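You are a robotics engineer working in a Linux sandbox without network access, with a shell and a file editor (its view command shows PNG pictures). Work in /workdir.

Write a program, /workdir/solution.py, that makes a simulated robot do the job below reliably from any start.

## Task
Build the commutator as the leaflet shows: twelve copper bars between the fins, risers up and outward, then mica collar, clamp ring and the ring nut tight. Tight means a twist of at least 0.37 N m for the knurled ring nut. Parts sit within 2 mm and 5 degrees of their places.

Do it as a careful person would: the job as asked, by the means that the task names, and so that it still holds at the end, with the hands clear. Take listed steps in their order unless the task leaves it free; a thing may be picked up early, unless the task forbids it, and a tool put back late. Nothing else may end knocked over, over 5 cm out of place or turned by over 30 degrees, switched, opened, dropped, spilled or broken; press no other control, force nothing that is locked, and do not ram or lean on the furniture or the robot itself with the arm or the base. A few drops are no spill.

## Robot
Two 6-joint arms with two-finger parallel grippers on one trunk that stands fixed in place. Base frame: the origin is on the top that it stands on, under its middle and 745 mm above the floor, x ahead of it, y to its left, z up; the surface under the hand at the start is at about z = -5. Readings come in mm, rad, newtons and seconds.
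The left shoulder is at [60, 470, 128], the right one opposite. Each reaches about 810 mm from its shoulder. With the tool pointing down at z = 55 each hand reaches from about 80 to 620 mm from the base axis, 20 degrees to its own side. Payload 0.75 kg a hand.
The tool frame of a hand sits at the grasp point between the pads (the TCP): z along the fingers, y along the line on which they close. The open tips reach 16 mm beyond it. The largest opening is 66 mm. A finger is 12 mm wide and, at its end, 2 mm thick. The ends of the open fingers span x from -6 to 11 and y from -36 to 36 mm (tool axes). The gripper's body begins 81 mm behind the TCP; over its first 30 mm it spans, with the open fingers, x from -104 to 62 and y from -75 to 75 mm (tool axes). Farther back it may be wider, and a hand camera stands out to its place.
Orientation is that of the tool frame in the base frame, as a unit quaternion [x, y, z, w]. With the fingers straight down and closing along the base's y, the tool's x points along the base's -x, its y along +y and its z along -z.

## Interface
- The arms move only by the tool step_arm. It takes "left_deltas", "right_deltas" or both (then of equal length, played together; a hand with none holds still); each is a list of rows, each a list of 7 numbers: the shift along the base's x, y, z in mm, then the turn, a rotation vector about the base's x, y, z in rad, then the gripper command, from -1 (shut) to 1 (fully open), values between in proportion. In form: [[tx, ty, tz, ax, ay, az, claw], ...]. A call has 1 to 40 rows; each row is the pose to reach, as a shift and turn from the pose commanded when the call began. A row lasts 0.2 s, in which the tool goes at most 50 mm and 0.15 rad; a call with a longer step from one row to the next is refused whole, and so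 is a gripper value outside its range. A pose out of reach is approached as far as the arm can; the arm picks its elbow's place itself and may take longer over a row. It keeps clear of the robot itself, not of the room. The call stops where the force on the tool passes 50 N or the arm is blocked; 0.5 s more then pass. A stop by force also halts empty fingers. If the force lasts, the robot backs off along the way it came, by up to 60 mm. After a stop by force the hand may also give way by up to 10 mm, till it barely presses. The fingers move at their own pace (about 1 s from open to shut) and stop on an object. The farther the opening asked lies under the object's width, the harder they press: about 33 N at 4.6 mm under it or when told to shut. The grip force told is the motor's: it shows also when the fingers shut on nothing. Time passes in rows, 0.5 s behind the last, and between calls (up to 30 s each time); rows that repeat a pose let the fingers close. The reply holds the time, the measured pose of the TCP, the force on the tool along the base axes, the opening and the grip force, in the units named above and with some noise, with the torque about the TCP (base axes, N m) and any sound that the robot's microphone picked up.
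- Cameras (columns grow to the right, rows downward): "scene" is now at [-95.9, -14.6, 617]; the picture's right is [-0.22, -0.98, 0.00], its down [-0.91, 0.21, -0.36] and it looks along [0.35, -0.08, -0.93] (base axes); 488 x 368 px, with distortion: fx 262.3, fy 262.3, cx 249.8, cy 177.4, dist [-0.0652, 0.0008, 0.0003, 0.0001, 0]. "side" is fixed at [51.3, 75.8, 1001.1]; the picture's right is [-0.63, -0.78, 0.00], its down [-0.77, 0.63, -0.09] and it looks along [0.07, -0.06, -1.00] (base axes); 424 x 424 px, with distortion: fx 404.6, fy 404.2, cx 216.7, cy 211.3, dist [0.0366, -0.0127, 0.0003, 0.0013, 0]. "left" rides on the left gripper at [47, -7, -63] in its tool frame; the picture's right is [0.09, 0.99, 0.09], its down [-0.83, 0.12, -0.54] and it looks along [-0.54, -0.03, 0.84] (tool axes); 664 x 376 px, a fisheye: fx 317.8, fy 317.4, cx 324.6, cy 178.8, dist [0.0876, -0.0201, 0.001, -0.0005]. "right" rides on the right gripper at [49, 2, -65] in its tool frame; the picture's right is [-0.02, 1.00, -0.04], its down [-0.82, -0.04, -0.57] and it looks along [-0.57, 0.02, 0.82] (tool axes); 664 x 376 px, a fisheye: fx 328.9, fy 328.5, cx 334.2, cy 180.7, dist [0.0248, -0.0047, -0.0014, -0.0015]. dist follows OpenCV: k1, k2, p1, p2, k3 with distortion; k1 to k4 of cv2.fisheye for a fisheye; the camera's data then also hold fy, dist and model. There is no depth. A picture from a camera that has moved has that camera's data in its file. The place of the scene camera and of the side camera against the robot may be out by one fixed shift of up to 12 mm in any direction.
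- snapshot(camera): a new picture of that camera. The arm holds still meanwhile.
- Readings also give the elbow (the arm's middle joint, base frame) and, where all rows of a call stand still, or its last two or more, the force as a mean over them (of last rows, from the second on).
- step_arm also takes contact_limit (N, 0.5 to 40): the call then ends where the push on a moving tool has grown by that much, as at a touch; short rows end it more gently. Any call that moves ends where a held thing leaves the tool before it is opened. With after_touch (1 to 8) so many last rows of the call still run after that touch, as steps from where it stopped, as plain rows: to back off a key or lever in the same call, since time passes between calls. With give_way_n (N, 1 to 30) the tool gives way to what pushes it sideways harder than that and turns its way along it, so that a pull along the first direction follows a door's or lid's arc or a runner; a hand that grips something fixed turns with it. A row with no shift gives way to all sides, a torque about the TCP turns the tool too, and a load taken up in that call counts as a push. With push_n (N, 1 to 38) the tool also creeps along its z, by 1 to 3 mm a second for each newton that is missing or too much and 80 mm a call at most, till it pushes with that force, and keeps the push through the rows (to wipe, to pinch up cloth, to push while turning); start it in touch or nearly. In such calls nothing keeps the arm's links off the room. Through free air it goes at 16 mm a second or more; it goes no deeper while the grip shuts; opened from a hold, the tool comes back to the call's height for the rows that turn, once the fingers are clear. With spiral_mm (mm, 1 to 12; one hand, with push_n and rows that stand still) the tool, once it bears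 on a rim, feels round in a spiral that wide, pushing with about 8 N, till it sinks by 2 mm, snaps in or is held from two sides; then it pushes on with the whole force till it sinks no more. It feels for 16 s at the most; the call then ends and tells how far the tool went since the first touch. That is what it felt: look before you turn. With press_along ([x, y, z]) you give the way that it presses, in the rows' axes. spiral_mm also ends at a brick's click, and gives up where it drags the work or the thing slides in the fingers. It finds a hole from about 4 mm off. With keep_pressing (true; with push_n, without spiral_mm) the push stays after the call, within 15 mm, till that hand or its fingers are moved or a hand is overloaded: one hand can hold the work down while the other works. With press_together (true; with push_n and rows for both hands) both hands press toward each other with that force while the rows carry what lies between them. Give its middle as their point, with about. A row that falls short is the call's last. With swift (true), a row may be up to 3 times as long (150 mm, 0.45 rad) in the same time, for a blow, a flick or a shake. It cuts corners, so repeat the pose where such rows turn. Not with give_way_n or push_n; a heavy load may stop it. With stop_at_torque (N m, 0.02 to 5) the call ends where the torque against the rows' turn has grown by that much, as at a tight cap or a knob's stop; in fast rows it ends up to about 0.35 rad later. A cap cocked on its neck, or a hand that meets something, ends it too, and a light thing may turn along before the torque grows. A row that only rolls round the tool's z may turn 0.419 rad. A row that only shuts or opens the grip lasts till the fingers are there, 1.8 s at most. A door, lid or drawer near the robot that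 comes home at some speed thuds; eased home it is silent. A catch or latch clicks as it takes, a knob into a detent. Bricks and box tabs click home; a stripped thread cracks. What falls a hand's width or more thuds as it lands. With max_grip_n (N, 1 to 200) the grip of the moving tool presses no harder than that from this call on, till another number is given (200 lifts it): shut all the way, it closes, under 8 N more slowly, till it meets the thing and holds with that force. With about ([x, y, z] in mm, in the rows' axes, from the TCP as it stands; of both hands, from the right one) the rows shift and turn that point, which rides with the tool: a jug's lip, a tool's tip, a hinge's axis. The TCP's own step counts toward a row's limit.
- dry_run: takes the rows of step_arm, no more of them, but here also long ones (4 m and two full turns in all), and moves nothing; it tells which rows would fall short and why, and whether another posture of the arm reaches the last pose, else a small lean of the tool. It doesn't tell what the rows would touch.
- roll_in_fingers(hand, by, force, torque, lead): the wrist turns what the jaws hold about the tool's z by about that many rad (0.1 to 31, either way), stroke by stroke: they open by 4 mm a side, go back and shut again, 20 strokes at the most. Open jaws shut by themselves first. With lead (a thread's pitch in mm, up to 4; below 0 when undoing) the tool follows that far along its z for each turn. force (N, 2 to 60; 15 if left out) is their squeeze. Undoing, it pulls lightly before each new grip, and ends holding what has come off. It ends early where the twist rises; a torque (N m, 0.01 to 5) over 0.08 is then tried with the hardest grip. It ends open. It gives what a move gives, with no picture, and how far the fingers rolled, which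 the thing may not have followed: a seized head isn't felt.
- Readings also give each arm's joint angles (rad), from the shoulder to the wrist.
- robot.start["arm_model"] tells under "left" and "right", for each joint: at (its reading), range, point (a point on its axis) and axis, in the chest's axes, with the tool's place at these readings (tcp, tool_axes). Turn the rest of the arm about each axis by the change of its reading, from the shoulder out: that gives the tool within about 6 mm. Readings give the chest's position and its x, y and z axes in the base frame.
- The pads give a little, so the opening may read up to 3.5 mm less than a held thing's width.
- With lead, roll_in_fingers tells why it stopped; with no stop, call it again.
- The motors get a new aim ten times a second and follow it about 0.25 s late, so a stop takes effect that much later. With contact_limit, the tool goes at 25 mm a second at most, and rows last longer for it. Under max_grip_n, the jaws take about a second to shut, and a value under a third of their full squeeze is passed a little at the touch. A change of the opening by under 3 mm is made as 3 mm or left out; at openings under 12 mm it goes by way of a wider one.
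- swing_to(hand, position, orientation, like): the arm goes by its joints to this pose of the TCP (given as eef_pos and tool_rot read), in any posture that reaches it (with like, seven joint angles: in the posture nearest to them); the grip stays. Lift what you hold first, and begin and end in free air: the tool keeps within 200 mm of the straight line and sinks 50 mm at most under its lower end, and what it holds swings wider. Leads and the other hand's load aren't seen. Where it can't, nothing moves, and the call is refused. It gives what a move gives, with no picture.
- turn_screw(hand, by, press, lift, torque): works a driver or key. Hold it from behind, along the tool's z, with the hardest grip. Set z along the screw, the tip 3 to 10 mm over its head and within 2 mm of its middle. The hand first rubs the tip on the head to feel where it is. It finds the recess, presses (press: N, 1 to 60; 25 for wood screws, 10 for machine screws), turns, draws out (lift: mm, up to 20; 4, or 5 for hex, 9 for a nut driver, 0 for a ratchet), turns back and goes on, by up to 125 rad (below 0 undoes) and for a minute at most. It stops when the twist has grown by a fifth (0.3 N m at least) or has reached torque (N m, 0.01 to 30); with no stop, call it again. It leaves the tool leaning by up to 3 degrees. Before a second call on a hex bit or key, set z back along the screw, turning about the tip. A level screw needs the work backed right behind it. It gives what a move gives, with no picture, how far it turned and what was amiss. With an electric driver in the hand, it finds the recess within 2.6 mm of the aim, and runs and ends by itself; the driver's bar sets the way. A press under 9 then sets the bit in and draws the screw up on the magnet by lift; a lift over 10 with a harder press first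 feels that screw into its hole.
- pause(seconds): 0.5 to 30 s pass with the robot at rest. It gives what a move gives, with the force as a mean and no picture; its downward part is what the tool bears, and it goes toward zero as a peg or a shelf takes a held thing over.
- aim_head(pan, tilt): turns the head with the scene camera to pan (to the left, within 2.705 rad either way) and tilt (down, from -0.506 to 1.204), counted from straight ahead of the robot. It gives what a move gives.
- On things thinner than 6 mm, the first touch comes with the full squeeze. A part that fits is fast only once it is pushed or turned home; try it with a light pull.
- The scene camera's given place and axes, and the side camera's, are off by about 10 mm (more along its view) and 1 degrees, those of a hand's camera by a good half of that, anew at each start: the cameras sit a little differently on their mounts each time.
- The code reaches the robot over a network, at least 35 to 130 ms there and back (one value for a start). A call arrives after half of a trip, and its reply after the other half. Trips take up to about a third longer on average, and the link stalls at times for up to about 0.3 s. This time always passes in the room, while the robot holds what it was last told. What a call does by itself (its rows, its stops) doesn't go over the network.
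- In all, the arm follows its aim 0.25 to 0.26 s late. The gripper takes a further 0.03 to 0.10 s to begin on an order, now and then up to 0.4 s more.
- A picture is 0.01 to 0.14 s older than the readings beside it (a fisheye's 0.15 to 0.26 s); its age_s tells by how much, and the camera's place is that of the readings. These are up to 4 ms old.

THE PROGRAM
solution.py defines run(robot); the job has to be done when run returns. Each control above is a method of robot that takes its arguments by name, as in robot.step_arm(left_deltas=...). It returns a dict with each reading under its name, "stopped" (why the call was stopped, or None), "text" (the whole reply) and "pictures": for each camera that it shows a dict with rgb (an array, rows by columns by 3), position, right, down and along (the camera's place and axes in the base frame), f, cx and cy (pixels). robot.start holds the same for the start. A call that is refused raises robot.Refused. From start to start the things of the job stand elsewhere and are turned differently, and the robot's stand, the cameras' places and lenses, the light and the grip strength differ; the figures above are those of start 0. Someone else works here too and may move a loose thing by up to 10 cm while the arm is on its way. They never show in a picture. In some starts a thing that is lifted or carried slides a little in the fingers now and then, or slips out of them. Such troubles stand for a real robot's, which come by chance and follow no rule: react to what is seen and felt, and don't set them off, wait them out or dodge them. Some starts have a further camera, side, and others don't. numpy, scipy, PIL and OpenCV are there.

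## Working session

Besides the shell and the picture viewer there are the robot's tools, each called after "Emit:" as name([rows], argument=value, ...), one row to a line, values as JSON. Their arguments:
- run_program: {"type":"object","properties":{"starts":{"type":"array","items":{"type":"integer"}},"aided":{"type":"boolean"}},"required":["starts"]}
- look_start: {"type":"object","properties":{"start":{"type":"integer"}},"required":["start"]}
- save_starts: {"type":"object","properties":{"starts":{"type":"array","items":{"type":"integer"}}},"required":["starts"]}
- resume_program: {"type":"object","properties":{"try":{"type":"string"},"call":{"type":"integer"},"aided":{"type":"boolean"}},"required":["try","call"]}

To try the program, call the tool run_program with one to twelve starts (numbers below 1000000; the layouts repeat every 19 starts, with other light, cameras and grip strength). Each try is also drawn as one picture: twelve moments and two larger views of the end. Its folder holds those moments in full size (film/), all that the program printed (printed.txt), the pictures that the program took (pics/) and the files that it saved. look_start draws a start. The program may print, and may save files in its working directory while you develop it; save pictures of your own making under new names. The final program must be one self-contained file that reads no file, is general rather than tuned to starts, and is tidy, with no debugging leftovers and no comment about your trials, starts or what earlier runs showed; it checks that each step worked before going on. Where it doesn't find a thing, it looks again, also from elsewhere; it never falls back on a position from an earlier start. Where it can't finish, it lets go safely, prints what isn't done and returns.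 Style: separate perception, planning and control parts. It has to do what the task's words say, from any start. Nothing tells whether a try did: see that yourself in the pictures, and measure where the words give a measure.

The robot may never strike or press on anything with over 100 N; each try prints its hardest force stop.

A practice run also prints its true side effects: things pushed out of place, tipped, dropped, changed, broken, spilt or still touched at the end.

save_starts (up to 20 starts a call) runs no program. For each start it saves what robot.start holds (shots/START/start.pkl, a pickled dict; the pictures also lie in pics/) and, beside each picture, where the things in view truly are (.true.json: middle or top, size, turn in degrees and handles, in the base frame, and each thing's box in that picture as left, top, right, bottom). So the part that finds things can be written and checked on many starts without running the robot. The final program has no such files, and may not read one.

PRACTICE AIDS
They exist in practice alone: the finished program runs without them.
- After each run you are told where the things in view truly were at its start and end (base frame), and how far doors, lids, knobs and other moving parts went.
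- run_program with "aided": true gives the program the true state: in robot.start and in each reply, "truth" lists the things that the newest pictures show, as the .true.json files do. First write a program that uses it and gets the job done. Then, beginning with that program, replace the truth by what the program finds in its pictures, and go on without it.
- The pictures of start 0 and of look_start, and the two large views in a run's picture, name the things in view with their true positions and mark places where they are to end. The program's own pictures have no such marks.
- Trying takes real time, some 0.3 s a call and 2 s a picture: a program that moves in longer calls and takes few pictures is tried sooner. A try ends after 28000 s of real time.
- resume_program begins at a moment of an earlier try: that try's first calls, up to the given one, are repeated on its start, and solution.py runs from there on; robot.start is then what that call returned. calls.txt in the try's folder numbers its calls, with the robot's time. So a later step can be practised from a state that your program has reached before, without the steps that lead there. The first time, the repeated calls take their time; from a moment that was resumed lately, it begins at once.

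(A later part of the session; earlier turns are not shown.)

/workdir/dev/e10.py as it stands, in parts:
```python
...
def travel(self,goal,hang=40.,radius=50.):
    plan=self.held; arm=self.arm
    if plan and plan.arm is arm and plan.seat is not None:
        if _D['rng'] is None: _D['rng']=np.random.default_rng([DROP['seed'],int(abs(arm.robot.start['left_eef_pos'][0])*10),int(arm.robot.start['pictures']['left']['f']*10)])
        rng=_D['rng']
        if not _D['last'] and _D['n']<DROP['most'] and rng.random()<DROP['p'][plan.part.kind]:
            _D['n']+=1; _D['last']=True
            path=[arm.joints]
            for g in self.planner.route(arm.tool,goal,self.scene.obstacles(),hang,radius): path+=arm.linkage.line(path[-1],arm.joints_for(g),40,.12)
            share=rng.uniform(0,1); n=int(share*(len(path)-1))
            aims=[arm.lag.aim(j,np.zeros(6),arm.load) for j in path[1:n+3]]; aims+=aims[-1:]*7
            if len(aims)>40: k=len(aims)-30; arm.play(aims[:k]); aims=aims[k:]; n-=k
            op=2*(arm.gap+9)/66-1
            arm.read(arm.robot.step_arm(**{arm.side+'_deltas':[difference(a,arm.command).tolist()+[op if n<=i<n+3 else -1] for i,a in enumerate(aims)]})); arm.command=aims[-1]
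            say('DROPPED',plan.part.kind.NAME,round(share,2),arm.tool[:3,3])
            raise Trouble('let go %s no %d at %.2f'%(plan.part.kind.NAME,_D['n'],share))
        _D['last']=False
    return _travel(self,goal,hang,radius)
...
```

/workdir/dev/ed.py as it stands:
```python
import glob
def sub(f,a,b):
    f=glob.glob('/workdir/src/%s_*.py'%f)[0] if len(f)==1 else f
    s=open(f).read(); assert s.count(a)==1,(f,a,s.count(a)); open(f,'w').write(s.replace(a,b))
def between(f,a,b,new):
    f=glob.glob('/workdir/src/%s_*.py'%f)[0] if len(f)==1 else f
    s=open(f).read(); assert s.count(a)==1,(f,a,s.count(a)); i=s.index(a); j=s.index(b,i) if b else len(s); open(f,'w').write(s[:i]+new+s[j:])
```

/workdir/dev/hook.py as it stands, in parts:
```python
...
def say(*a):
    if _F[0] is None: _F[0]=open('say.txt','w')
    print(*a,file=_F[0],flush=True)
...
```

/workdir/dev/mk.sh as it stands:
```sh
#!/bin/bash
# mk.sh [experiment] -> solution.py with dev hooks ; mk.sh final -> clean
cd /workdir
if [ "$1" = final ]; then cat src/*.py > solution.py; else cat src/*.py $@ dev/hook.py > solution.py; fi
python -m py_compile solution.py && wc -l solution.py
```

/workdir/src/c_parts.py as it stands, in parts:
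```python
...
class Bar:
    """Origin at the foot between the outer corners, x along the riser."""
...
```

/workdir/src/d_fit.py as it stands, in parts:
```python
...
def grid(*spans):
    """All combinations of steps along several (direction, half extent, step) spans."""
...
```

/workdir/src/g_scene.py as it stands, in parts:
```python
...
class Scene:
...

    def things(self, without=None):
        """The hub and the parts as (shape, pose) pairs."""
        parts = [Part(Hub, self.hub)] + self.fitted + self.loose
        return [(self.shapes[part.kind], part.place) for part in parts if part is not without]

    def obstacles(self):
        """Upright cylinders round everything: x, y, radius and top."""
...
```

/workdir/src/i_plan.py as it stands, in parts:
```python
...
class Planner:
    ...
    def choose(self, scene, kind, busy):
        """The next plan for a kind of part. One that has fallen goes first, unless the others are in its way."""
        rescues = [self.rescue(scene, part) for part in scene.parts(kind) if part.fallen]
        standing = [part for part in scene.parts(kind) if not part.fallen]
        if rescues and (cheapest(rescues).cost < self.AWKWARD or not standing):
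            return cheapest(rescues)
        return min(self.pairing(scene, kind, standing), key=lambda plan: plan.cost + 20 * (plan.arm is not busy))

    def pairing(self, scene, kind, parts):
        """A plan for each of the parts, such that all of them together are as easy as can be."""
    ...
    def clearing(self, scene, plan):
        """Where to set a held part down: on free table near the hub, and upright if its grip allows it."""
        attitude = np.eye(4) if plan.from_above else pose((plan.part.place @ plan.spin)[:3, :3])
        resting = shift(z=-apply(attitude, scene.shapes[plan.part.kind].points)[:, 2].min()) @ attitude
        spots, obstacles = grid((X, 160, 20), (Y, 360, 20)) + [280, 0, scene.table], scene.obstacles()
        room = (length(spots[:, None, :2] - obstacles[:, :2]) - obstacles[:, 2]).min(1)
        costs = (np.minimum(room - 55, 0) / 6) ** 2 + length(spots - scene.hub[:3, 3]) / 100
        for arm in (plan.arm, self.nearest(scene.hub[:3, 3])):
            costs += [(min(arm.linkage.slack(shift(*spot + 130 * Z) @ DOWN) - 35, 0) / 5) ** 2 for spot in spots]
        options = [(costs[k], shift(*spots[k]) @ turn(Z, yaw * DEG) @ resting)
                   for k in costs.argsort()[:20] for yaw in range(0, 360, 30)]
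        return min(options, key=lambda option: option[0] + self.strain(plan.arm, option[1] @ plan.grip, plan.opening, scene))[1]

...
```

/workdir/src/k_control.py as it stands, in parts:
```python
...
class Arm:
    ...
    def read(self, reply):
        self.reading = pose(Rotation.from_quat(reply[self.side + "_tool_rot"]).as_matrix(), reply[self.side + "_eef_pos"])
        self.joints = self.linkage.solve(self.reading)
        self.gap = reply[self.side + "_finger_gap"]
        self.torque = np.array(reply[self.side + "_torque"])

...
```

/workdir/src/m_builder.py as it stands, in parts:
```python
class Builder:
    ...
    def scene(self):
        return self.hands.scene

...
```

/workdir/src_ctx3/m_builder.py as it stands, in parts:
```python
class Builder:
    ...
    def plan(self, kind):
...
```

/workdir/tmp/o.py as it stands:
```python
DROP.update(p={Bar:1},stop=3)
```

```bash
cd /workdir && cat > dev/tr.sh <<'E'
#!/bin/bash
# tr.sh RUN [from] [to] : say.txt without the survey's moves
awk -v a=${2:-0} -v b=${3:-99999} '{ if (match($0,/#[0-9]+/)) n=substr($0,RSTART+1,RLENGTH-1)+0 } /^#[0-9]+ [A-Z]/ {q=($2=="SURVEY"||$2=="SEARCH"||$2=="EXAMINE")} n>=a && n<=b && (!q || /^#/ || /TROUBLE|examined/)' /workdir/runs/$1*/say.txt | sed -e 's/  */ /g' -e 's/\[ /[/g' -e 's/ \]/]/g' -e 's/ Tz [-0-9.]*//' | cut -c1-170
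E
chmod +x dev/tr.sh; dev/tr.sh 021_start9 165 400
```

```text
 #165 find 386 score 0.48 sight 160 [204.6 176.8 -2.8 -0.5 0.4 8.2] vs exp [0.1 -0.6 -0.9 0. -0.3 0.6]
 #166 l move [207.3 174.5 51.7] left [0.5 0.5 -2. 0.1 -0.3 0.2] F [1.9, -0.4, 3.4] gap 33.2 T
 #167 l move [207.3 174.5 51.7] left [0.5 0.5 -2. 0.1 -0.3 0.2] F [1.5, -0.5, 4.0] gap 33.2 
 #168 l move [207.3 174.5 51.7] left [0.5 0.1 -1.1 0.1 -0.2 0.2] F [2.1, -1.2, 3.5] gap 33.2 
 #169 grip [0] gap 17.2 pad [206.5 177.8 40.5]
 #170 l move [206.9 174.9 73.6] left [-0.3 0.1 -0. -0. 0.1 -0.3] F [-0.2, -0.5, -6.2] gap 17.2 
#170 INSERT_BAR 
DROPPED copper bar 0.76 [223.98 122.51 127.66]
TROUBLE let go copper bar no 2 at 0.76
#171 FREE
#171 RELEASE 
 #173 grip [8.] gap 7.9 pad [222.4 124.6 116.9]
 #174 l move [224.7 123.4 150.] left [-0. -0.9 -0.7 0.1 0. -0.1] F [-0.1, -1.0, -5.2] gap 7.9 
#174 SEEK copper bar
#174 SURVEY
#209 SEARCH 
#209 SUSPECTS copper bar 
 [[156.0, 235.0, 12.0], [155.0, 266.0, 9.0], [315.0, 209.0, 2.0], [468.0, 80.0, 57.0], [210.0, 176.0, 13.0]]
#209 EXAMINE copper bar 
#220 SUSPECTS copper bar 
 [[154.0, 242.0, 13.0], [305.0, 208.0, 8.0], [156.0, 272.0, 6.0], [145.0, 230.0, 54.0], [210.0, 171.0, 7.0]]
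#220 IDENTIFY copper bar 
 tumble 0.17 [134.4 276.3 7.5 7.6 -56.8 43.] lean 88
#220 IDENTIFY copper bar 
 tumble 0.14 [136.1 276.7 -3.3 8.8 -56.6 9.1] lean 90
 examined [156. 235. 12.] False
#220 EXAMINE copper bar 
#231 SUSPECTS copper bar 
 [[155.0, 232.0, 12.0], [155.0, 267.0, 10.0], [211.0, 172.0, 7.0], [306.0, 207.0, 7.0], [152.0, 241.0, 50.0]]
#231 IDENTIFY copper bar 
 tumble 0.13 [156.5 254.4 -7.4 -50.7 -7.1 119.6] lean 63
#231 IDENTIFY copper bar 
 tumble 0.21 [173.2 272.2 7.5 -56.5 -9.3 104.] lean 90
 examined [155. 266. 9.] False
#231 EXAMINE copper bar 
#243 SUSPECTS copper bar 
 [[317.0, 210.0, 2.0], [300.0, 188.0, 7.0], [230.0, 43.0, 65.0], [322.0, 195.0, 42.0], [231.0, -15.0, 21.0]]
#243 IDENTIFY copper bar 
 tumble 0.46 [333.8 216. 1.4 -46.4 -33.6 -54.3] lean 91
 examined [315. 209. 2.] True
#243 CHOOSE copper bar 
 plan left 5.72 [333.8 216. 1.4 -46.4 -33.6 -54.3] lean 91 tilt 105 slant 21 width 15.5 30 roll -0.83 RESCUE
#243 TAKE 
 #245 l move [325. 232.4 43.7] left [1.1 -0.6 -0.6 -0.2 0.3 -0.2] F [-0.6, -0.9, 3.7] gap 35.6 
 #246 find 386 score 0.65 sight 137 [333.3 215.6 2.6 -47. -32.8 -55.3] vs exp [0.3 1.2 0.6 -0.6 -0.9 -1.1]
 #247 l move [324.2 225.4 27.4] left [-0.1 -0.6 0.5 -0.1 0.1 -0.1] F [-5.4, 4.5, 1.9] gap 30.6 
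 #248 find 386 score 0.58 sight 164 [333.6 215.6 3.2 -47.2 -32.5 -55.7] vs exp [0.3 0.5 -0.2 0.5 -0.4 -0.8]
 #249 l move [323.4 219.9 12.9] left [-1. 0.1 -0.1 0.3 0.1 0.2] F [-5.4, 4.6, 1.5] gap 30.6 T
 #250 grip [0] gap 14.7 pad [320.8 214.4 3.4]
 #251 l move [324.1 219.5 35.1] left [-0.8 1. 0.4 -0.1 -0.3 0.5] F [0.0, -0.8, -7.1] gap 14.7 
#251 HAND_OVER
 #253 l move [278.1 22.7 237.5] left [-0.1 1. -2.4 0.6 0.1 -0.4] F [-0.3, 3.0, -1.6] gap 14.7 
 #255 r move [287.4 -55.8 290.4] left [-0.9 -1.2 -0.1 0. -0.2 -0.1] F [-4.0, -5.5, -4.3] gap 36.1 
 #256 find 386 score 0.65 sight 142 [285.5 17.1 226.4 -1. -43.9 -0.6] vs exp [1.4 -1.8 0.5 -1.6 -1.3 0.2]
 #257 r move [287. -34.9 274.] left [0.9 0.8 1.3 -0.3 -0.2 -0.1] F [-4.6, -6.7, -3.8] gap 33.0 
 #258 r move [287. -34.9 274.] left [-0.3 -0.1 0.2 -0.1 -0.1 -0.] F [-3.9, -6.0, -3.5] gap 33.0 
 #259 find 386 score 0.61 sight 169 [285.3 17.8 226.3 -0.9 -44. -0.4] vs exp [-0.3 0.4 -0.5 0.1 0.1 0.1]
 #260 r move [287.2 -22. 263.6] left [-1.1 0.5 0.5 -0.1 0.3 0.1] F [-5.1, -7.2, -2.7] gap 33.0 T
 #261 grip [0] gap 17.2 pad [287.9 -15.7 253.9]
#261 RELEASE 
 #263 grip [27.] gap 26.6 pad [279.7 11.2 236.1]
 #264 l move [279.3 39.6 253.3] left [-0.1 0.4 -1.5 0.1 0.2 0.1] F [4.5, -6.0, -0.3] gap 26.6 
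 #265 l move [278.6 87.5 290.3] left [-0.8 -1.6 -0.9 0.1 0.3 0.1] F [4.9, -6.1, 2.1] gap 26.6 
 #269 l move [250. 390. 200.] left [0.2 0.4 0.9 0.2 0.2 0.1] F [3.5, -1.3, 1.0] gap 26.6 
#269 SET_DOWN
 #271 r move [304.1 -19.4 64.7] left [-1.6 1.1 0.4 0.3 0.2 0.] F [1.0, 1.9, 2.5] gap 17.2 
#271 SEE_HELD
 #272 find 494 score 0.57 sight 167 [302.5 -21.3 8.8 -0.2 0.6 -30.1] vs exp [0.6 0.5 -1.2 -0.2 -0.2 -0.1]
 #273 r move [303.3 -19.8 57.9] left [-0.6 -1.1 -1.8 -0.2 0.4 -0.2] F [5.8, 10.6, 1.2] gap 17.2 
 #274 r move [303.3 -19.8 57.9] left [-1.1 0.9 -0.7 -0.1 -0.3 0.3] F [-0.7, 0.7, 0.9] gap 17.2 
 #275 r move [303.3 -19.8 57.9] left [-0.2 2.4 3.9 0.7 -0.4 0.2] F [-4.1, -8.6, -1.0] gap 17.2 
 #276 r move [303.3 -19.8 38.9] left [-0.5 -0.4 -6.6 -0.3 0.3 -0.] F [1.0, -0.1, 10.5] gap 17.2 T
#276 RELEASE 
 #278 grip [29.] gap 29.3 pad [303.1 -20.7 33.9]
 #279 r move [304.4 -18.6 67.] left [0.1 1.2 3. 0.2 0. -0.1] F [0.4, -0.2, -4.7] gap 29.3 
#279 CHOOSE copper bar 
 plan right 5.39 [180.1 -160.3 -3.4 0. 0. 10.2] lean 0 tilt 0 slant 0 width 18.2 34 roll -0.58 -> [186.8 24.7 13.3 0. 0. -111.1] 1.65 slack 79.0
#279 TAKE 
 #280 r move [182.2 -156.8 86.] left [-0.3 -1.2 -1. -0.2 -0.1 0.1] F [3.4, 6.6, -0.4] gap 36.3 
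 #281 find 386 score 0.56 sight 145 [180.6 -159.8 -4.3 -0.3 0. 8.2] vs exp [0.6 0.4 -0.9 -0. -0.3 -2.]
 #282 r move [182.5 -156.4 66.1] left [1.6 0.3 -0.2 -0. 0.1 -0.] F [0.4, -0.5, 2.5] gap 33.2 
 #283 r move [182.5 -156.4 66.1] left [1.5 -0.1 0.2 0.2 -0. -0.2] F [-3.2, -6.4, -1.2] gap 33.2 
 #284 r move [182.5 -156.4 66.1] left [-0.3 -0.4 0.1 -0.1 -0.2 0.2] F [0.6, 4.4, -2.8] gap 33.2 
 #285 find 386 score 0.51 sight 169 [180.4 -159.8 -4.3 -0.3 0.5 8.4] vs exp [-0.2 -0. 0.1 -0.5 0.1 0.2]
 #286 r move [182.4 -156. 50.2] left [-0.9 -0.4 0.6 -0.3 0.3 0.1] F [1.8, 0.9, 3.0] gap 33.2 T
 #287 grip [0] gap 17.4 pad [183.5 -159.8 37.9]
 #288 r move [183. -156.7 70.9] left [-0.3 -0.8 0.1 -0. -0. 0.1] F [-0.5, 0.1, -6.2] gap 17.4 
#288 INSERT_BAR 
 #290 r move [184.8 13.5 123.4] left [0.1 0.1 -0.6 0.1 -0. -0.3] F [-3.3, -10.7, -3.0] gap 17.2 
#290 SEE_HELD
 #291 find 494 score 0.58 sight 185 [184.1 17.2 70.9 -0.8 -0.6 -111.1] vs exp [-0.2 0.2 0.1 0.5 1. -0.2]
 #291 find 2007 score 0.47 sight 638 [201.4 64.7 13.3 0.2 0.2 9.] vs exp [-0.7 0.4 0.1 -0.2 0.2 0.1]
 #292 r move [184.9 14.6 107.6] left [0.4 0.3 -1.3 -0.4 0.2 0.] F [0.1, 1.4, 2.6] gap 17.2 
 #293 r move [184.9 14.6 107.6] left [0.4 0.7 0.5 0.4 -0. 0.] F [-4.0, -13.3, -2.6] gap 17.2 
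 #294 r move [184.5 13.7 86.6] left [0.4 0.4 2.7 0.1 -0.2 0.2] F [1.7, 10.7, 0.0] gap 17.2 T
 #295 r move [188.5 24. 86.6] left [-0.6 2.1 0.6 0.4 -0.3 0.1] F [-2.7, -8.3, -0.6] gap 17.2 T
 #296 r move [187.6 22. 62.6] left [-1. -0. -3.8 -0.5 0.2 0.3] F [-1.0, -4.8, 4.5] gap 17.2 T
#296 RELEASE 
 #298 grip [25.] gap 25.3 pad [185.8 24.5 55.1]
 #299 r move [189.1 23.6 88.1] left [0.3 -0.2 2.3 0.2 -0.2 -0.1] F [0.2, 0.4, -4.0] gap 25.3 
#299 INSPECT 
 #300 r move [188.2 21.5 121.4] left [0.7 0.8 1. 0. -0.1 0.2] F [0.9, 0.9, -4.3] gap 50.2 
 #301 find 2007 score 0.51 sight 682 [201.3 64.8 13.4 0.2 0.1 8.9] vs exp [-0.8 0.5 0.1 -0.1 0.2 -0.]
 #301 find 494 score 0.61 sight 126 [186. 25. 13.9 0.3 0.6 -111.3] vs exp [0.1 0.1 0.4 0.1 -0.5 -0.2]
#301 CHOOSE copper bar 
 plan right 5.45 [232.9 -64. -3.7 0. 0. 10.3] lean 0 tilt 0 slant 0 width 18.2 34 roll -0.61 -> [208.7 22.4 13.3 0. 0. -81.1] 1.09 slack 74.0
#301 TAKE 
 #303 r move [235. -60.6 85.7] left [-1. -0.2 -0.1 0.2 0.1 0.2] F [1.4, 1.2, 3.6] gap 36.3 
 #304 find 386 score 0.64 sight 147 [233.3 -65. -4.6 -0.5 0.1 8.5] vs exp [0.2 -1.1 -0.8 -0.2 -0.5 -1.7]
 #305 r move [234.9 -61.6 65.9] left [-0.1 -0.1 0.1 -0.2 -0.1 -0.2] F [1.2, 0.8, 3.3] gap 33.2 
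 #306 find 386 score 0.65 sight 169 [233.1 -65.2 -4.4 -0.5 0.4 8.5] vs exp [-0.2 -0.1 0.2 -0.3 0.1 0.]
 #307 r move [235. -61.4 50.] left [-0.2 0.8 -1. -0. 0.1 0.5] F [0.9, 0.7, 3.1] gap 33.2 T
 #308 grip [0] gap 17.4 pad [235.6 -65.4 39.7]
 #309 r move [235.1 -62.3 72.7] left [-0.3 -0.7 -0.1 0.3 -0.2 -0.] F [0.4, -0.1, -6.0] gap 17.4 
#309 INSERT_BAR 
DROPPED copper bar 0.71 [219.25 -2.1 131.27]
TROUBLE let go copper bar no 3 at 0.71
#310 FREE
#310 RELEASE 
 #312 grip [8.] gap 7.9 pad [217. -2.3 121.6]
 #313 r move [219.4 -1.3 154.6] left [-0.8 0. 0.9 0.3 -0.2 0.1] F [-0.2, 0.8, -4.6] gap 7.9 
#313 SEEK copper bar
#313 SURVEY
#369 SEARCH 
#369 SUSPECTS copper bar 
 [[262.0, -30.0, 3.0], [189.0, -58.0, 12.0], [156.0, 265.0, 11.0], [466.0, 77.0, 59.0], [211.0, 175.0, 12.0]]
#369 EXAMINE copper bar 
#383 SUSPECTS copper bar 
 [[263.0, -30.0, 4.0], [183.0, -57.0, 9.0], [265.0, -25.0, 41.0], [233.0, -34.0, 54.0], [190.0, -56.0, 55.0]]
#383 IDENTIFY copper bar 
 tumble 0.48 [236.6 -26.5 0.6 55.2 -15.3 -105.6] lean 90
 examined [262. -30. 3.] True
#383 CHOOSE copper bar 
 plan right 5.45 [167.3 -75.5 -3.4 0. 0. 7.3] lean 0 tilt 0 slant 0 width 18.2 34 roll -0.43 -> [169. 37.7 13.3 0. 0. -141.1] 2.22 slack 72.0
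#383 TAKE 
 #385 r move [169.6 -72.1 86.1] left [0.5 1.1 1.8 0.2 -0.2 -0.2] F [2.6, 9.7, -1.0] gap 35.6 
 #386 find 386 score 0.62 sight 146 [167.7 -75.2 -4.9 -0.4 0.2 8.1] vs exp [0.5 0.2 -1.5 -0.3 -0.3 0.8]
 #387 r move [169.6 -71.6 65.6] left [-1.1 0.6 0.5 -0. -0.1 0.3] F [1.2, 1.9, 2.5] gap 35.6 
 #388 find 386 score 0.65 sight 169 [167.8 -75.7 -5. -0.1 0.6 7.9] vs exp [-0. -0.5 -0.1 -0.3 0.3 -0.2]
 #389 r move [170. -71.8 49.4] left [-0.1 -0.2 0. -0.5 0.3 -0.1] F [1.7, 0.5, 3.0] gap 35.6 T
 #390 grip [0] gap 17.2 pad [169.2 -76.7 36.9]
 #391 r move [168.7 -73.5 69.8] left [-0.6 -0.6 -0.6 0.2 0.1 -0.] F [0.6, 0.9, -5.9] gap 17.2 
#391 INSERT_BAR 
 #393 r move [162.8 30.8 123.] left [2.4 -1.2 0.1 0.2 0.1 -0.] F [3.3, 15.3, 0.3] gap 17.2 
#393 SEE_HELD
 #394 find 494 score 0.58 sight 173 [161. 34.3 71.2 0.4 1.1 -141.7] vs exp [-0.9 -0.1 1.1 0.5 -0.9 -0.6]
 #394 find 2007 score 0.49 sight 688 [201.6 65.1 12.8 0. 0.1 9.] vs exp [-0.5 0.8 -0.5 -0.1 0. 0.1]
 #395 r move [161.3 30.1 105.6] left [-2. -0.1 -0.3 0.2 -0. -0.1] F [1.5, 14.3, -0.5] gap 17.2 
 #396 r move [161.3 30.1 105.6] left [-0.6 -0.2 -0.2 0. -0.1 -0.] F [3.1, 14.2, -0.8] gap 17.2 
 #397 r move [160.6 29.5 84.5] left [-0.1 0.6 -1.4 0.1 -0. 0.2] F [0.7, 1.3, 0.1] gap 17.2 T
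 #398 r move [169.2 36.4 84.5] left [1.1 1.9 -0.6 0.4 -0.1 0.1] F [-4.7, -14.4, -3.1] gap 17.2 T
 #399 r move [167.5 35. 60.5] left [-0.8 0.8 -4.5 -0.3 0.1 0.1] F [0.3, -1.5, 4.9] gap 17.2 T
#399 RELEASE 
```

```bash
cd /workdir && python - <<'E'
exec(open('dev/ed.py').read())
sub('i','''        return min(self.pairing(scene, kind, standing), key=lambda plan: plan.cost + 20 * (plan.arm is not busy))
''','''        return min(self.pairing(scene, kind, standing),
                   key=lambda plan: (scene.in_rack(plan.part), plan.cost + 20 * (plan.arm is not busy)))
''')
sub('i','''        spots, obstacles = grid((X, 160, 20), (Y, 360, 20)) + [280, 0, scene.table], scene.obstacles()''','''        spots, obstacles = grid((X, 140, 20), (Y, 360, 20)) + [300, 0, scene.table], scene.obstacles()''')
sub('g','''    def things(self, without=None):''','''    def in_rack(self, part):
        return part.kind is Bar and part.place[2, 3] > self.table + Bar.POCKET_FLOOR / 2

    def things(self, without=None):''')
E
echo "DROP.update(p={Bar:.15,Collar:1,ClampRing:1,Nut:1},seed=2)" > tmp/o.py; sed -i 's/share=rng.uniform(0,1)/share=rng.uniform(0.1,1)/' dev/e10.py; dev/mk.sh dev/e10.py tmp/o.py
```

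```text
1987 solution.py
```

Emit:
run_program(starts=[4,9,13,16])

```text
start 4: the program ran to its end; ended at 1919 s after 824 calls; force stops 0; side effects: none; picture: runs/022_start4/film.png
truly, at the start (base frame, mm): copper bar middle [212.0, 131.0, 26.0], turned 16.0 degrees; copper bar middle [218.0, 89.0, 26.0], turned 7.0 degrees; copper bar middle [223.0, 47.0, 26.0], turned 13.0 degrees; copper bar middle [277.0, 139.0, 26.0], turned 7.0 degrees; copper bar middle [283.0, 96.0, 26.0], turned 8.0 degrees; copper bar middle [288.0, 55.0, 26.0], turned 7.0 degrees; copper bar middle [259.0, -152.0, 26.0], turned -12.0 degrees; copper bar middle [250.0, -193.0, 26.0], turned -12.0 degrees; copper bar middle [241.0, -234.0, 26.0], turned -12.0 degrees; copper bar middle [324.0, -165.0, 26.0], turned -12.0 degrees; copper bar middle [315.0, -207.0, 26.0], turned -12.0 degrees; copper bar middle [306.0, -248.0, 26.0], turned -12.0 degrees; mica collar middle [416.0, -224.0, 7.0], turned -101.0 degrees; steel clamp ring middle [403.0, 94.0, 9.0], turned -102.0 degrees; knurled ring nut middle [382.0, -355.0, 3.0], turned 127.0 degrees; pocket block middle [245.0, 92.0, 6.0], turned -83.0 degrees
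truly, at the end (base frame, mm): copper bar middle [293.0, -11.0, 43.0], turned 116.0 degrees; copper bar middle [278.0, -25.0, 43.0], turned 146.0 degrees; copper bar middle [348.0, -29.0, 43.0], turned 26.0 degrees; copper bar middle [334.0, -13.0, 43.0], turned 56.0 degrees; copper bar middle [271.0, -44.0, 43.0], turned 175.0 degrees; copper bar middle [314.0, -7.0, 43.0], turned 87.0 degrees; copper bar middle [275.0, -65.0, 43.0], turned -154.0 degrees; copper bar middle [289.0, -81.0, 43.0], turned -124.0 degrees; copper bar middle [308.0, -88.0, 43.0], turned -95.0 degrees; copper bar middle [352.0, -50.0, 43.0], turned -4.0 degrees; copper bar middle [345.0, -70.0, 43.0], turned -34.0 degrees; copper bar middle [329.0, -84.0, 43.0], turned -65.0 degrees; mica collar middle [311.0, -48.0, 63.0], turned -127.0 degrees; steel clamp ring middle [311.0, -48.0, 67.0], turned -143.0 degrees; knurled ring nut middle [311.0, -47.0, 84.0], turned -74.0 degrees; pocket block middle [277.0, -199.0, 6.0], turned -102.0 degrees
trouble #133 let go copper bar no 1 at 0.93
trouble #440 let go mica collar no 2 at 0.11
trouble #494 a mica collar is not where it was seen
trouble #585 let go clamp ring no 3 at 0.61
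trouble #658 let go ring nut no 4 at 0.62
twist 0.61
Done: twelve bars, the collar and the clamp ring are fitted, and the ring nut is tight.
cpu 243 MB 247

start 9: the program ran to its end; ended at 2132 s after 802 calls; force stops 14, the hardest at 79 N; side effects: none; picture: runs/022_start9/film.png
truly, at the start (base frame, mm): copper bar middle [121.0, 251.0, 22.0], turned 8.0 degrees; copper bar middle [127.0, 209.0, 22.0], turned 20.0 degrees; copper bar middle [133.0, 166.0, 22.0], turned 14.0 degrees; copper bar middle [187.0, 260.0, 22.0], turned 8.0 degrees; copper bar middle [193.0, 218.0, 22.0], turned 8.0 degrees; copper bar middle [198.0, 175.0, 22.0], turned 8.0 degrees; copper bar middle [157.0, -76.0, 22.0], turned 8.0 degrees; copper bar middle [163.0, -118.0, 22.0], turned 8.0 degrees; copper bar middle [169.0, -161.0, 22.0], turned 8.0 degrees; copper bar middle [223.0, -67.0, 22.0], turned 8.0 degrees; copper bar middle [229.0, -109.0, 22.0], turned 8.0 degrees; copper bar middle [235.0, -151.0, 22.0], turned 8.0 degrees; mica collar middle [363.0, -240.0, 2.0], turned 18.0 degrees; steel clamp ring middle [353.0, -47.0, 4.0], turned -77.0 degrees; knurled ring nut middle [353.0, 145.0, -1.0], turned -98.0 degrees; leaflet middle [510.0, 134.0, 131.0], turned -80.0 degrees
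truly, at the end (base frame, mm): copper bar middle [189.0, 104.0, 39.0], turned 98.0 degrees; copper bar middle [170.0, 95.0, 39.0], turned 128.0 degrees; copper bar middle [145.0, 121.0, 7.0], turned 8.0 degrees; copper bar middle [157.0, 79.0, 39.0], turned 157.0 degrees; copper bar middle [227.0, 89.0, 39.0], turned 39.0 degrees; copper bar middle [210.0, 102.0, 39.0], turned 69.0 degrees; copper bar middle [163.0, 38.0, 39.0], turned -141.0 degrees; copper bar middle [236.0, 69.0, 39.0], turned 9.0 degrees; copper bar middle [179.0, 25.0, 39.0], turned -112.0 degrees; copper bar middle [200.0, 23.0, 39.0], turned -82.0 degrees; copper bar middle [220.0, 31.0, 39.0], turned -53.0 degrees; copper bar middle [232.0, 48.0, 39.0], turned -22.0 degrees; mica collar middle [363.0, -240.0, 2.0], turned 18.0 degrees; steel clamp ring middle [353.0, -47.0, 4.0], turned -77.0 degrees; knurled ring nut middle [353.0, 145.0, -1.0], turned -98.0 degrees; pocket block middle [191.0, -114.0, 1.0], turned -82.0 degrees
trouble #129 let go copper bar no 1 at 0.71
trouble #378 let go copper bar no 2 at 0.30
trouble #495 let go copper bar no 3 at 0.91
trouble #705 stopped in row 3 (left hand): the force on the tool passed its limit at 64 N (the readings
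trouble #711 stopped in row 3 (left hand): the force on the tool passed its limit at 79 N (the readings
trouble #715 stopped in row 9 (left hand): the force on the tool passed its limit at 69 N (the readings
trouble #719 stopped in row 8 (left hand): the force on the tool passed its limit at 60 N (the readings
trouble #723 stopped in row 8 (left hand): the force on the tool passed its limit at 68 N (the readings
trouble #726 row 1 steps farther than a row can; nothing moved
trouble #729 row 1 steps farther than a row can; nothing moved
trouble #732 row 1 steps farther than a row can; nothing moved
trouble #738 stopped in row 4 (left hand): the force on the tool passed its limit at 63 N (the readings
trouble #741 row 3 steps farther than a row can; nothing moved
trouble #744 row 4 steps farther than a row can; nothing moved
trouble #748 stopped in row 11 (left hand): the force on the tool passed its limit at 60 N (the reading
trouble #751 row 3 steps farther than a row can; nothing moved
trouble #754 row 4 steps farther than a row can; nothing moved
trouble #760 stopped in row 2 (left hand): the force on the tool passed its limit at 77 N (the readings
trouble #764 stopped in row 7 (left hand): the force on the tool passed its limit at 70 N (the readings
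trouble #768 stopped in row 7 (left hand): the force on the tool passed its limit at 60 N (the readings
trouble #772 stopped in row 8 (left hand): the force on the tool passed its limit at 68 N (the readings
trouble #778 stopped in row 5 (left hand): the force on the tool passed its limit at 53 N (the readings
trouble #782 stopped in row 10 (left hand): the force on the tool passed its limit at 55 N (the reading
trouble #786 stopped in row 9 (left hand): the force on the tool passed its limit at 62 N (the readings
trouble #789 row 4 steps farther than a row can; nothing moved
Not done: 1 x copper bar not fitted, 1 x mica collar not fitted, 1 x clamp ring not fitted, 1 x ring nut not fitted, ring nut not made tight in its seat (row 4 steps farther than a row can; nothing moved).
cpu 546 MB 248

start 13: the program ran to its end; ended at 2160 s after 930 calls; force stops 0; side effects: none; picture: runs/022_start13/film.png
truly, at the start (base frame, mm): copper bar middle [-3.0, 201.0, 23.0], turned 19.0 degrees; copper bar middle [11.0, 160.0, 23.0], turned 28.0 degrees; copper bar middle [24.0, 121.0, 23.0], turned 6.0 degrees; copper bar middle [60.0, 222.0, 23.0], turned 19.0 degrees; copper bar middle [73.0, 182.0, 23.0], turned 30.0 degrees; copper bar middle [87.0, 142.0, 23.0], turned 19.0 degrees; copper bar middle [199.0, -149.0, 23.0], turned -8.0 degrees; copper bar middle [194.0, -191.0, 23.0], turned -8.0 degrees; copper bar middle [188.0, -233.0, 23.0], turned -8.0 degrees; copper bar middle [265.0, -158.0, 23.0], turned -8.0 degrees; copper bar middle [259.0, -200.0, 23.0], turned -8.0 degrees; copper bar middle [253.0, -242.0, 23.0], turned -8.0 degrees; mica collar middle [242.0, 239.0, 3.0], turned -133.0 degrees; steel clamp ring middle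 [370.0, -130.0, 5.0], turned -81.0 degrees; knurled ring nut middle [217.0, -334.0, 0.0], turned -93.0 degrees; pocket block middle [221.0, -195.0, 2.0], turned -98.0 degrees
truly, at the end (base frame, mm): copper bar middle [193.0, 28.0, 40.0], turned 127.0 degrees; copper bar middle [177.0, -9.0, 40.0], turned -173.0 degrees; copper bar middle [180.0, 12.0, 40.0], turned 158.0 degrees; copper bar middle [213.0, 36.0, 40.0], turned 96.0 degrees; copper bar middle [234.0, 33.0, 40.0], turned 67.0 degrees; copper bar middle [251.0, 20.0, 40.0], turned 37.0 degrees; copper bar middle [202.0, -41.0, 40.0], turned -113.0 degrees; copper bar middle [223.0, -44.0, 40.0], turned -83.0 degrees; copper bar middle [185.0, -28.0, 40.0], turned -143.0 degrees; copper bar middle [258.0, 1.0, 40.0], turned 7.0 degrees; copper bar middle [256.0, -20.0, 40.0], turned -23.0 degrees; copper bar middle [242.0, -37.0, 40.0], turned -53.0 degrees; mica collar middle [218.0, -3.0, 60.0], turned 77.0 degrees; steel clamp ring middle [217.0, -4.0, 64.0], turned -103.0 degrees; knurled ring nut middle [218.0, -4.0, 81.0], turned -15.0 degrees; pocket block middle [221.0, -195.0, 2.0], turned -98.0 degrees
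trouble #70 let go copper bar no 1 at 0.86
trouble #331 let go copper bar no 2 at 0.89
trouble #384 a copper bar is not where it was seen
trouble #609 let go mica collar no 3 at 0.65
trouble #682 let go clamp ring no 4 at 0.26
trouble #784 let go ring nut no 5 at 0.21
twist 0.53
trouble #927 row 1 steps farther than a row can; nothing moved
trouble #927 row 1 steps farther than a row can; nothing moved
trouble #927 row 1 steps farther than a row can; nothing moved
Done: twelve bars, the collar and the clamp ring are fitted, and the ring nut is tight.
cpu 233 MB 249

start 16: the program ran to its end; ended at 2847 s after 1198 calls; force stops 0; side effects: none; picture: runs/022_start16/film.png
truly, at the start (base frame, mm): copper bar middle [209.0, 205.0, 23.0], turned -5.0 degrees; copper bar middle [199.0, 165.0, 23.0], turned -14.0 degrees; copper bar middle [189.0, 124.0, 23.0], turned -14.0 degrees; copper bar middle [272.0, 189.0, 23.0], turned -14.0 degrees; copper bar middle [262.0, 149.0, 23.0], turned -14.0 degrees; copper bar middle [252.0, 109.0, 23.0], turned -14.0 degrees; copper bar middle [165.0, -195.0, 23.0], turned 48.0 degrees; copper bar middle [196.0, -223.0, 23.0], turned 48.0 degrees; copper bar middle [227.0, -251.0, 23.0], turned 48.0 degrees; copper bar middle [209.0, -147.0, 23.0], turned 48.0 degrees; copper bar middle [240.0, -175.0, 23.0], turned 48.0 degrees; copper bar middle [270.0, -202.0, 23.0], turned 36.0 degrees; mica collar middle [387.0, 143.0, 4.0], turned -104.0 degrees; steel clamp ring middle [397.0, -149.0, 6.0], turned -112.0 degrees; knurled ring nut middle [421.0, -246.0, 1.0], turned -76.0 degrees; pocket block middle [215.0, -202.0, 3.0], turned -42.0 degrees
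truly, at the end (base frame, mm): copper bar middle [278.0, 13.0, 40.0], turned 98.0 degrees; copper bar middle [259.0, 5.0, 40.0], turned 128.0 degrees; copper bar middle [246.0, -11.0, 40.0], turned 158.0 degrees; copper bar middle [314.0, -2.0, 40.0], turned 39.0 degrees; copper bar middle [298.0, 10.0, 40.0], turned 68.0 degrees; copper bar middle [323.0, -21.0, 40.0], turned 8.0 degrees; copper bar middle [244.0, -32.0, 40.0], turned -172.0 degrees; copper bar middle [268.0, -64.0, 40.0], turned -112.0 degrees; copper bar middle [307.0, -58.0, 40.0], turned -53.0 degrees; copper bar middle [252.0, -51.0, 40.0], turned -142.0 degrees; copper bar middle [289.0, -66.0, 40.0], turned -81.0 degrees; copper bar middle [320.0, -41.0, 40.0], turned -22.0 degrees; mica collar middle [284.0, -26.0, 59.0], turned -113.0 degrees; steel clamp ring middle [283.0, -27.0, 63.0], turned -156.0 degrees; knurled ring nut middle [283.0, -26.0, 80.0], turned -39.0 degrees; pocket block middle [214.0, -202.0, 3.0], turned -42.0 degrees
trouble #112 let go copper bar no 1 at 0.95
trouble #408 let go copper bar no 2 at 0.83
trouble #534 let go mica collar no 3 at 0.98
trouble #672 let go clamp ring no 4 at 0.76
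trouble #795 let go ring nut no 5 at 0.12
trouble #904 the ring nut does not go over the shaft
trouble #905 let go ring nut no 6 at 0.10
trouble #985 a ring nut is not to be found
twist 0.71
trouble #1192 row 1 steps farther than a row can; nothing moved
trouble #1195 row 1 steps farther than a row can; nothing moved
trouble #1195 row 1 steps farther than a row can; nothing moved
Done: twelve bars, the collar and the clamp ring are fitted, and the ring nut is tight.
cpu 295 MB 250
```

```bash
cd /workdir && dev/tr.sh 022_start13 920 930; echo; dev/tr.sh 022_start9 690 730; grep -n "tumble" runs/022_start9/say.txt
```

```text
 #920 roll 1.0 q5 -109.7 tq 0.67 gap 42.0 F [2.2, 1.8, 0.2] pad [217.9 -5.7 80.4]
 #921 roll 1.0 q5 -109.0 tq 0.69 gap 42.0 F [1.2, 3.0, 0.2] pad [217.9 -5.6 80.4]
 twist 0.5299999999999999 [np.float64(0.19), np.float64(0.16), np.float64(0.16), np.float64(0.15), np.float64(0.13)]
 #922 grip [55.] gap 55.0 pad [218.2 -5.4 80.4]
#922 OVER_NUT 
 #923 r move [214.9 -5.1 108.] left [-0.7 -0.4 2.4 0.3 -0.2 -0.1] F [0.8, 0.0, -4.9] gap 58.0 
 #924 find 288 score 0.55 sight 130 [217.6 -5.5 71. -1.2 0.5 74.4] vs exp [-0.4 0.2 0.3 -1.3 0.2 -0.]
#924 LEAVE
#924 FREE
#924 RELEASE 
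 #926 grip [66.] gap 65.9 pad [218.4 -5.1 96.7]
 #927 r move [215.5 -4.9 129.7] left [0.5 -0.1 -0.5 -0.2 -0.1 -0.6] F [0.8, 0.4, -5.0] gap 65.9 
TROUBLE row 1 steps farther than a row can; nothing moved
#927 FREE
#927 RELEASE 
TROUBLE row 1 steps farther than a row can; nothing moved
#927 FREE
#927 RELEASE 
TROUBLE row 1 steps farther than a row can; nothing moved

#701 SUSPECTS copper bar 
 [[152.0, 119.0, 9.0], [157.0, 212.0, 11.0], [209.0, 169.0, 9.0], [153.0, 165.0, 32.0], [153.0, 256.0, 9.0]]
#701 IDENTIFY copper bar 
 tumble 0.46 [155.9 97.9 5.5 -9.2 56.5 -3.6] lean 91
 examined [152. 133. 12.] True
#701 CHOOSE copper bar 
 plan left 24.83 [155.9 97.9 5.5 -9.2 56.5 -3.6] lean 91 tilt 105 slant 15 width 20.5 36 roll -0.03 RESCUE
#701 TAKE 
 #703 l move [154.1 95.2 51.1] left [-0. 0. -27.1 0.8 0.8 -0.5] F [-2.3, 4.4, 45.2] gap 36.1 
 #704 find 386 score 0.50 sight 142 [156. 97.2 7.3 -9.3 56.5 -1.8] vs exp [-1.8 -0.1 -0.7 -0.1 0.2 -1.3]
 #705 step_arm ['stops so far: 1, the hardest at 64 N', 'stopped in row 3 (left hand): the force on the tool passed its limit at 64 N (the readings are from after the sto
TROUBLE stopped in row 3 (left hand): the force on the tool passed its limit at 64 N (the readings are from after the stop); the commanded pose is now the measured one
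#705 FREE
#705 RELEASE 
 #706 step_arm ['stops so far: 1, the hardest at 64 N']
 #707 step_arm ['stops so far: 1, the hardest at 64 N']
 #707 grip [44.] gap 44.0 pad [151.1 100.8 68.3]
 #708 step_arm ['stops so far: 1, the hardest at 64 N']
 #708 l move [151.1 90.1 99.6] left [0.6 0.9 1.4 0. -0.1 0.3] F [0.5, 0.4, -5.4] gap 44.0 
#708 CHOOSE copper bar 
 plan left 21.29 [156. 97.2 7.3 -9.3 56.5 -1.8] lean 91 tilt 105 slant 15 width 20.5 29 roll -0.06 RESCUE
#708 TAKE 
 #709 step_arm ['stops so far: 1, the hardest at 64 N']
 #709 l move [151.6 104.4 52.8] left [0.2 -1.9 -19.5 0.1 0.6 -0.7] F [-2.9, 3.4, 35.1] gap 36.1 
 #710 find 386 score 0.47 sight 148 [155.4 97.4 6.4 -8.1 56.7 -10.6] vs exp [0.9 0.7 0.3 1.2 0.5 0.4]
 #711 step_arm ['stops so far: 2, the hardest at 79 N', 'stopped in row 3 (left hand): the force on the tool passed its limit at 79 N (the readings are from after the sto
TROUBLE stopped in row 3 (left hand): the force on the tool passed its limit at 79 N (the readings are from after the stop); the commanded pose is now the measured one
#711 FREE
#711 RELEASE 
 #712 step_arm ['stops so far: 2, the hardest at 79 N']
 #713 step_arm ['stops so far: 2, the hardest at 79 N']
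 #713 grip [37.] gap 37.0 pad [154.8 113.8 62.8]
 #714 step_arm ['stops so far: 2, the hardest at 79 N']
 #714 l move [153.7 102.8 94.1] left [-1.1 2.1 -4.2 0.5 0.3 -0.3] F [0.8, 0.6, -4.8] gap 37.0 
#714 CHOOSE copper bar 
 plan left 22.7 [155.4 97.4 6.4 -8.1 56.7 -10.6] lean 91 tilt 105 slant 14 width 20.5 36 roll -0.03 RESCUE
#714 TAKE 
 #715 step_arm ['stops so far: 3, the hardest at 79 N', 'stopped in row 9 (left hand): the force on the tool passed its limit at 69 N (the readings are from after the sto
TROUBLE stopped in row 9 (left hand): the force on the tool passed its limit at 69 N (the readings are from after the stop); the commanded pose is now the measured one
#715 FREE
#715 RELEASE 
 #716 step_arm ['stops so far: 3, the hardest at 79 N']
 #717 step_arm ['stops so far: 3, the hardest at 79 N']
 #717 grip [45.] gap 44.9 pad [147.1 101.7 68.4]
 #718 step_arm ['stops so far: 3, the hardest at 79 N']
 #718 l move [146.9 90.4 99.6] left [-2. 4.4 -5.4 1.3 0.5 0.2] F [0.1, 0.9, -4.5] gap 45.1 
#718 CHOOSE copper bar 
 plan left 22.7 [155.4 97.4 6.4 -8.1 56.7 -10.6] lean 91 tilt 105 slant 14 width 20.5 36 roll -0.03 RESCUE
#718 TAKE 
 #719 step_arm ['stops so far: 4, the hardest at 79 N', 'stopped in row 8 (left hand): the force on the tool passed its limit at 60 N (the readings are from after the sto
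TROUBLE stopped in row 8 (left hand): the force on the tool passed its limit at 60 N (the readings are from after the stop); the commanded pose is now the measured one
#719 FREE
#719 RELEASE 
 #720 step_arm ['stops so far: 4, the hardest at 79 N']
 #721 step_arm ['stops so far: 4, the hardest at 79 N']
 #721 grip [44.] gap 44.0 pad [150. 105. 68.4]
 #722 step_arm ['stops so far: 4, the hardest at 79 N']
 #722 l move [149.9 92.4 99.] left [0.1 5.3 -10.8 2.4 0.7 0.5] F [-0.4, 9.7, -0.8] gap 44.0 
#722 CHOOSE copper bar 
 plan left 22.7 [155.4 97.4 6.4 -8.1 56.7 -10.6] lean 91 tilt 105 slant 14 width 20.5 36 roll -0.03 RESCUE
#722 TAKE 
 #723 step_arm ['stops so far: 5, the hardest at 79 N', 'stopped in row 8 (left hand): the force on the tool passed its limit at 68 N (the readings are from after the sto
TROUBLE stopped in row 8 (left hand): the force on the tool passed its limit at 68 N (the readings are from after the stop); the commanded pose is now the measured one
#723 FREE
#723 RELEASE 
 #724 step_arm ['stops so far: 5, the hardest at 79 N']
 #725 step_arm ['stops so far: 5, the hardest at 79 N']
 #725 grip [44.] gap 44.0 pad [152.4 104.6 69.]
 #726 step_arm ['stops so far: 5, the hardest at 79 N']
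 #726 l move [152.6 91.6 99.5] left [0. 5.5 -6.6 1.7 0.9 1.2] F [-1.1, 9.6, -1.4] gap 44.0 
#726 CHOOSE copper bar 
 plan left 22.7 [155.4 97.4 6.4 -8.1 56.7 -10.6] lean 91 tilt 105 slant 14 width 20.5 36 roll -0.03 RESCUE
#726 TAKE 
TROUBLE row 1 steps farther than a row can; nothing moved
#726 FREE
#726 RELEASE 
 #727 step_arm ['stops so far: 5, the hardest at 79 N']
 #728 step_arm ['stops so far: 5, the hardest at 79 N']
 #728 grip [44.] gap 44.0 pad [152.9 93.5 91.9]
 #729 step_arm ['stops so far: 5, the hardest at 79 N']
 #729 l move [152.5 80.9 122.5] left [-1.2 2.8 41.5 -5.1 -0.5 0.2] F [-0.4, 9.1, -1.7] gap 44.0 
#729 CHOOSE copper bar 
 plan left 22.7 [155.4 97.4 6.4 -8.1 56.7 -10.6] lean 91 tilt 105 slant 14 width 20.5 36 roll -0.03 RESCUE
#729 TAKE 
TROUBLE row 1 steps farther than a row can; nothing moved
#729 FREE
#729 RELEASE 
 #730 step_arm ['stops so far: 5, the hardest at 79 N']
211:   tumble 0.19 [174.7 268.    3.8 -56.8  -7.8 -82.3] lean 90
213:   tumble 0.22 [127.2 266.8   8.4  56.7   7.9  40.5] lean 92
223:   tumble 0.26 [142.7 155.7   8.7  56.8   7.3  81.3] lean 90
225:   tumble 0.27 [142.7 155.8   8.6  56.8   7.4  86.1] lean 91
235:   tumble 0.15 [ 163.9  215.5   -4.8  -52.1   -6.3 -101.9] lean 66
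237:   tumble 0.15 [ 163.9  215.3   -4.7  -52.2   -6.  -102.1] lean 66
247:   tumble 0.27 [ 210.7  155.4   -0.4   -8.6   56.6 -171.4] lean 90
249:   tumble 0.29 [221.5 156.8  -1.7  -8.3  56.7   8.9] lean 88
259:   tumble 0.51 [156.   98.3   5.   -9.1  56.6  12.5] lean 90
476:   tumble 0.52 [172.  -88.9  10.1  19.6  51.5  67.1] lean 74
593:   tumble 0.48 [305.5  59.2   6.   50.4 -27.2  61.6] lean 90
694:   tumble 0.15 [ 160.6  215.   -12.4  -49.4   -6.4 -135.4] lean 60
696:   tumble 0.15 [ 160.7  215.1  -12.3  -49.5   -6.6 -134.6] lean 61
706:   tumble 0.15 [ 112.2  251.9    8.5   56.7    4.7 -134. ] lean 84
708:   tumble 0.19 [178.2 235.9   0.6  -8.2  56.7   8.5] lean 89
718:   tumble 0.46 [155.9  97.9   5.5  -9.2  56.5  -3.6] lean 91
```

View /workdir/runs/022_start9/film.png

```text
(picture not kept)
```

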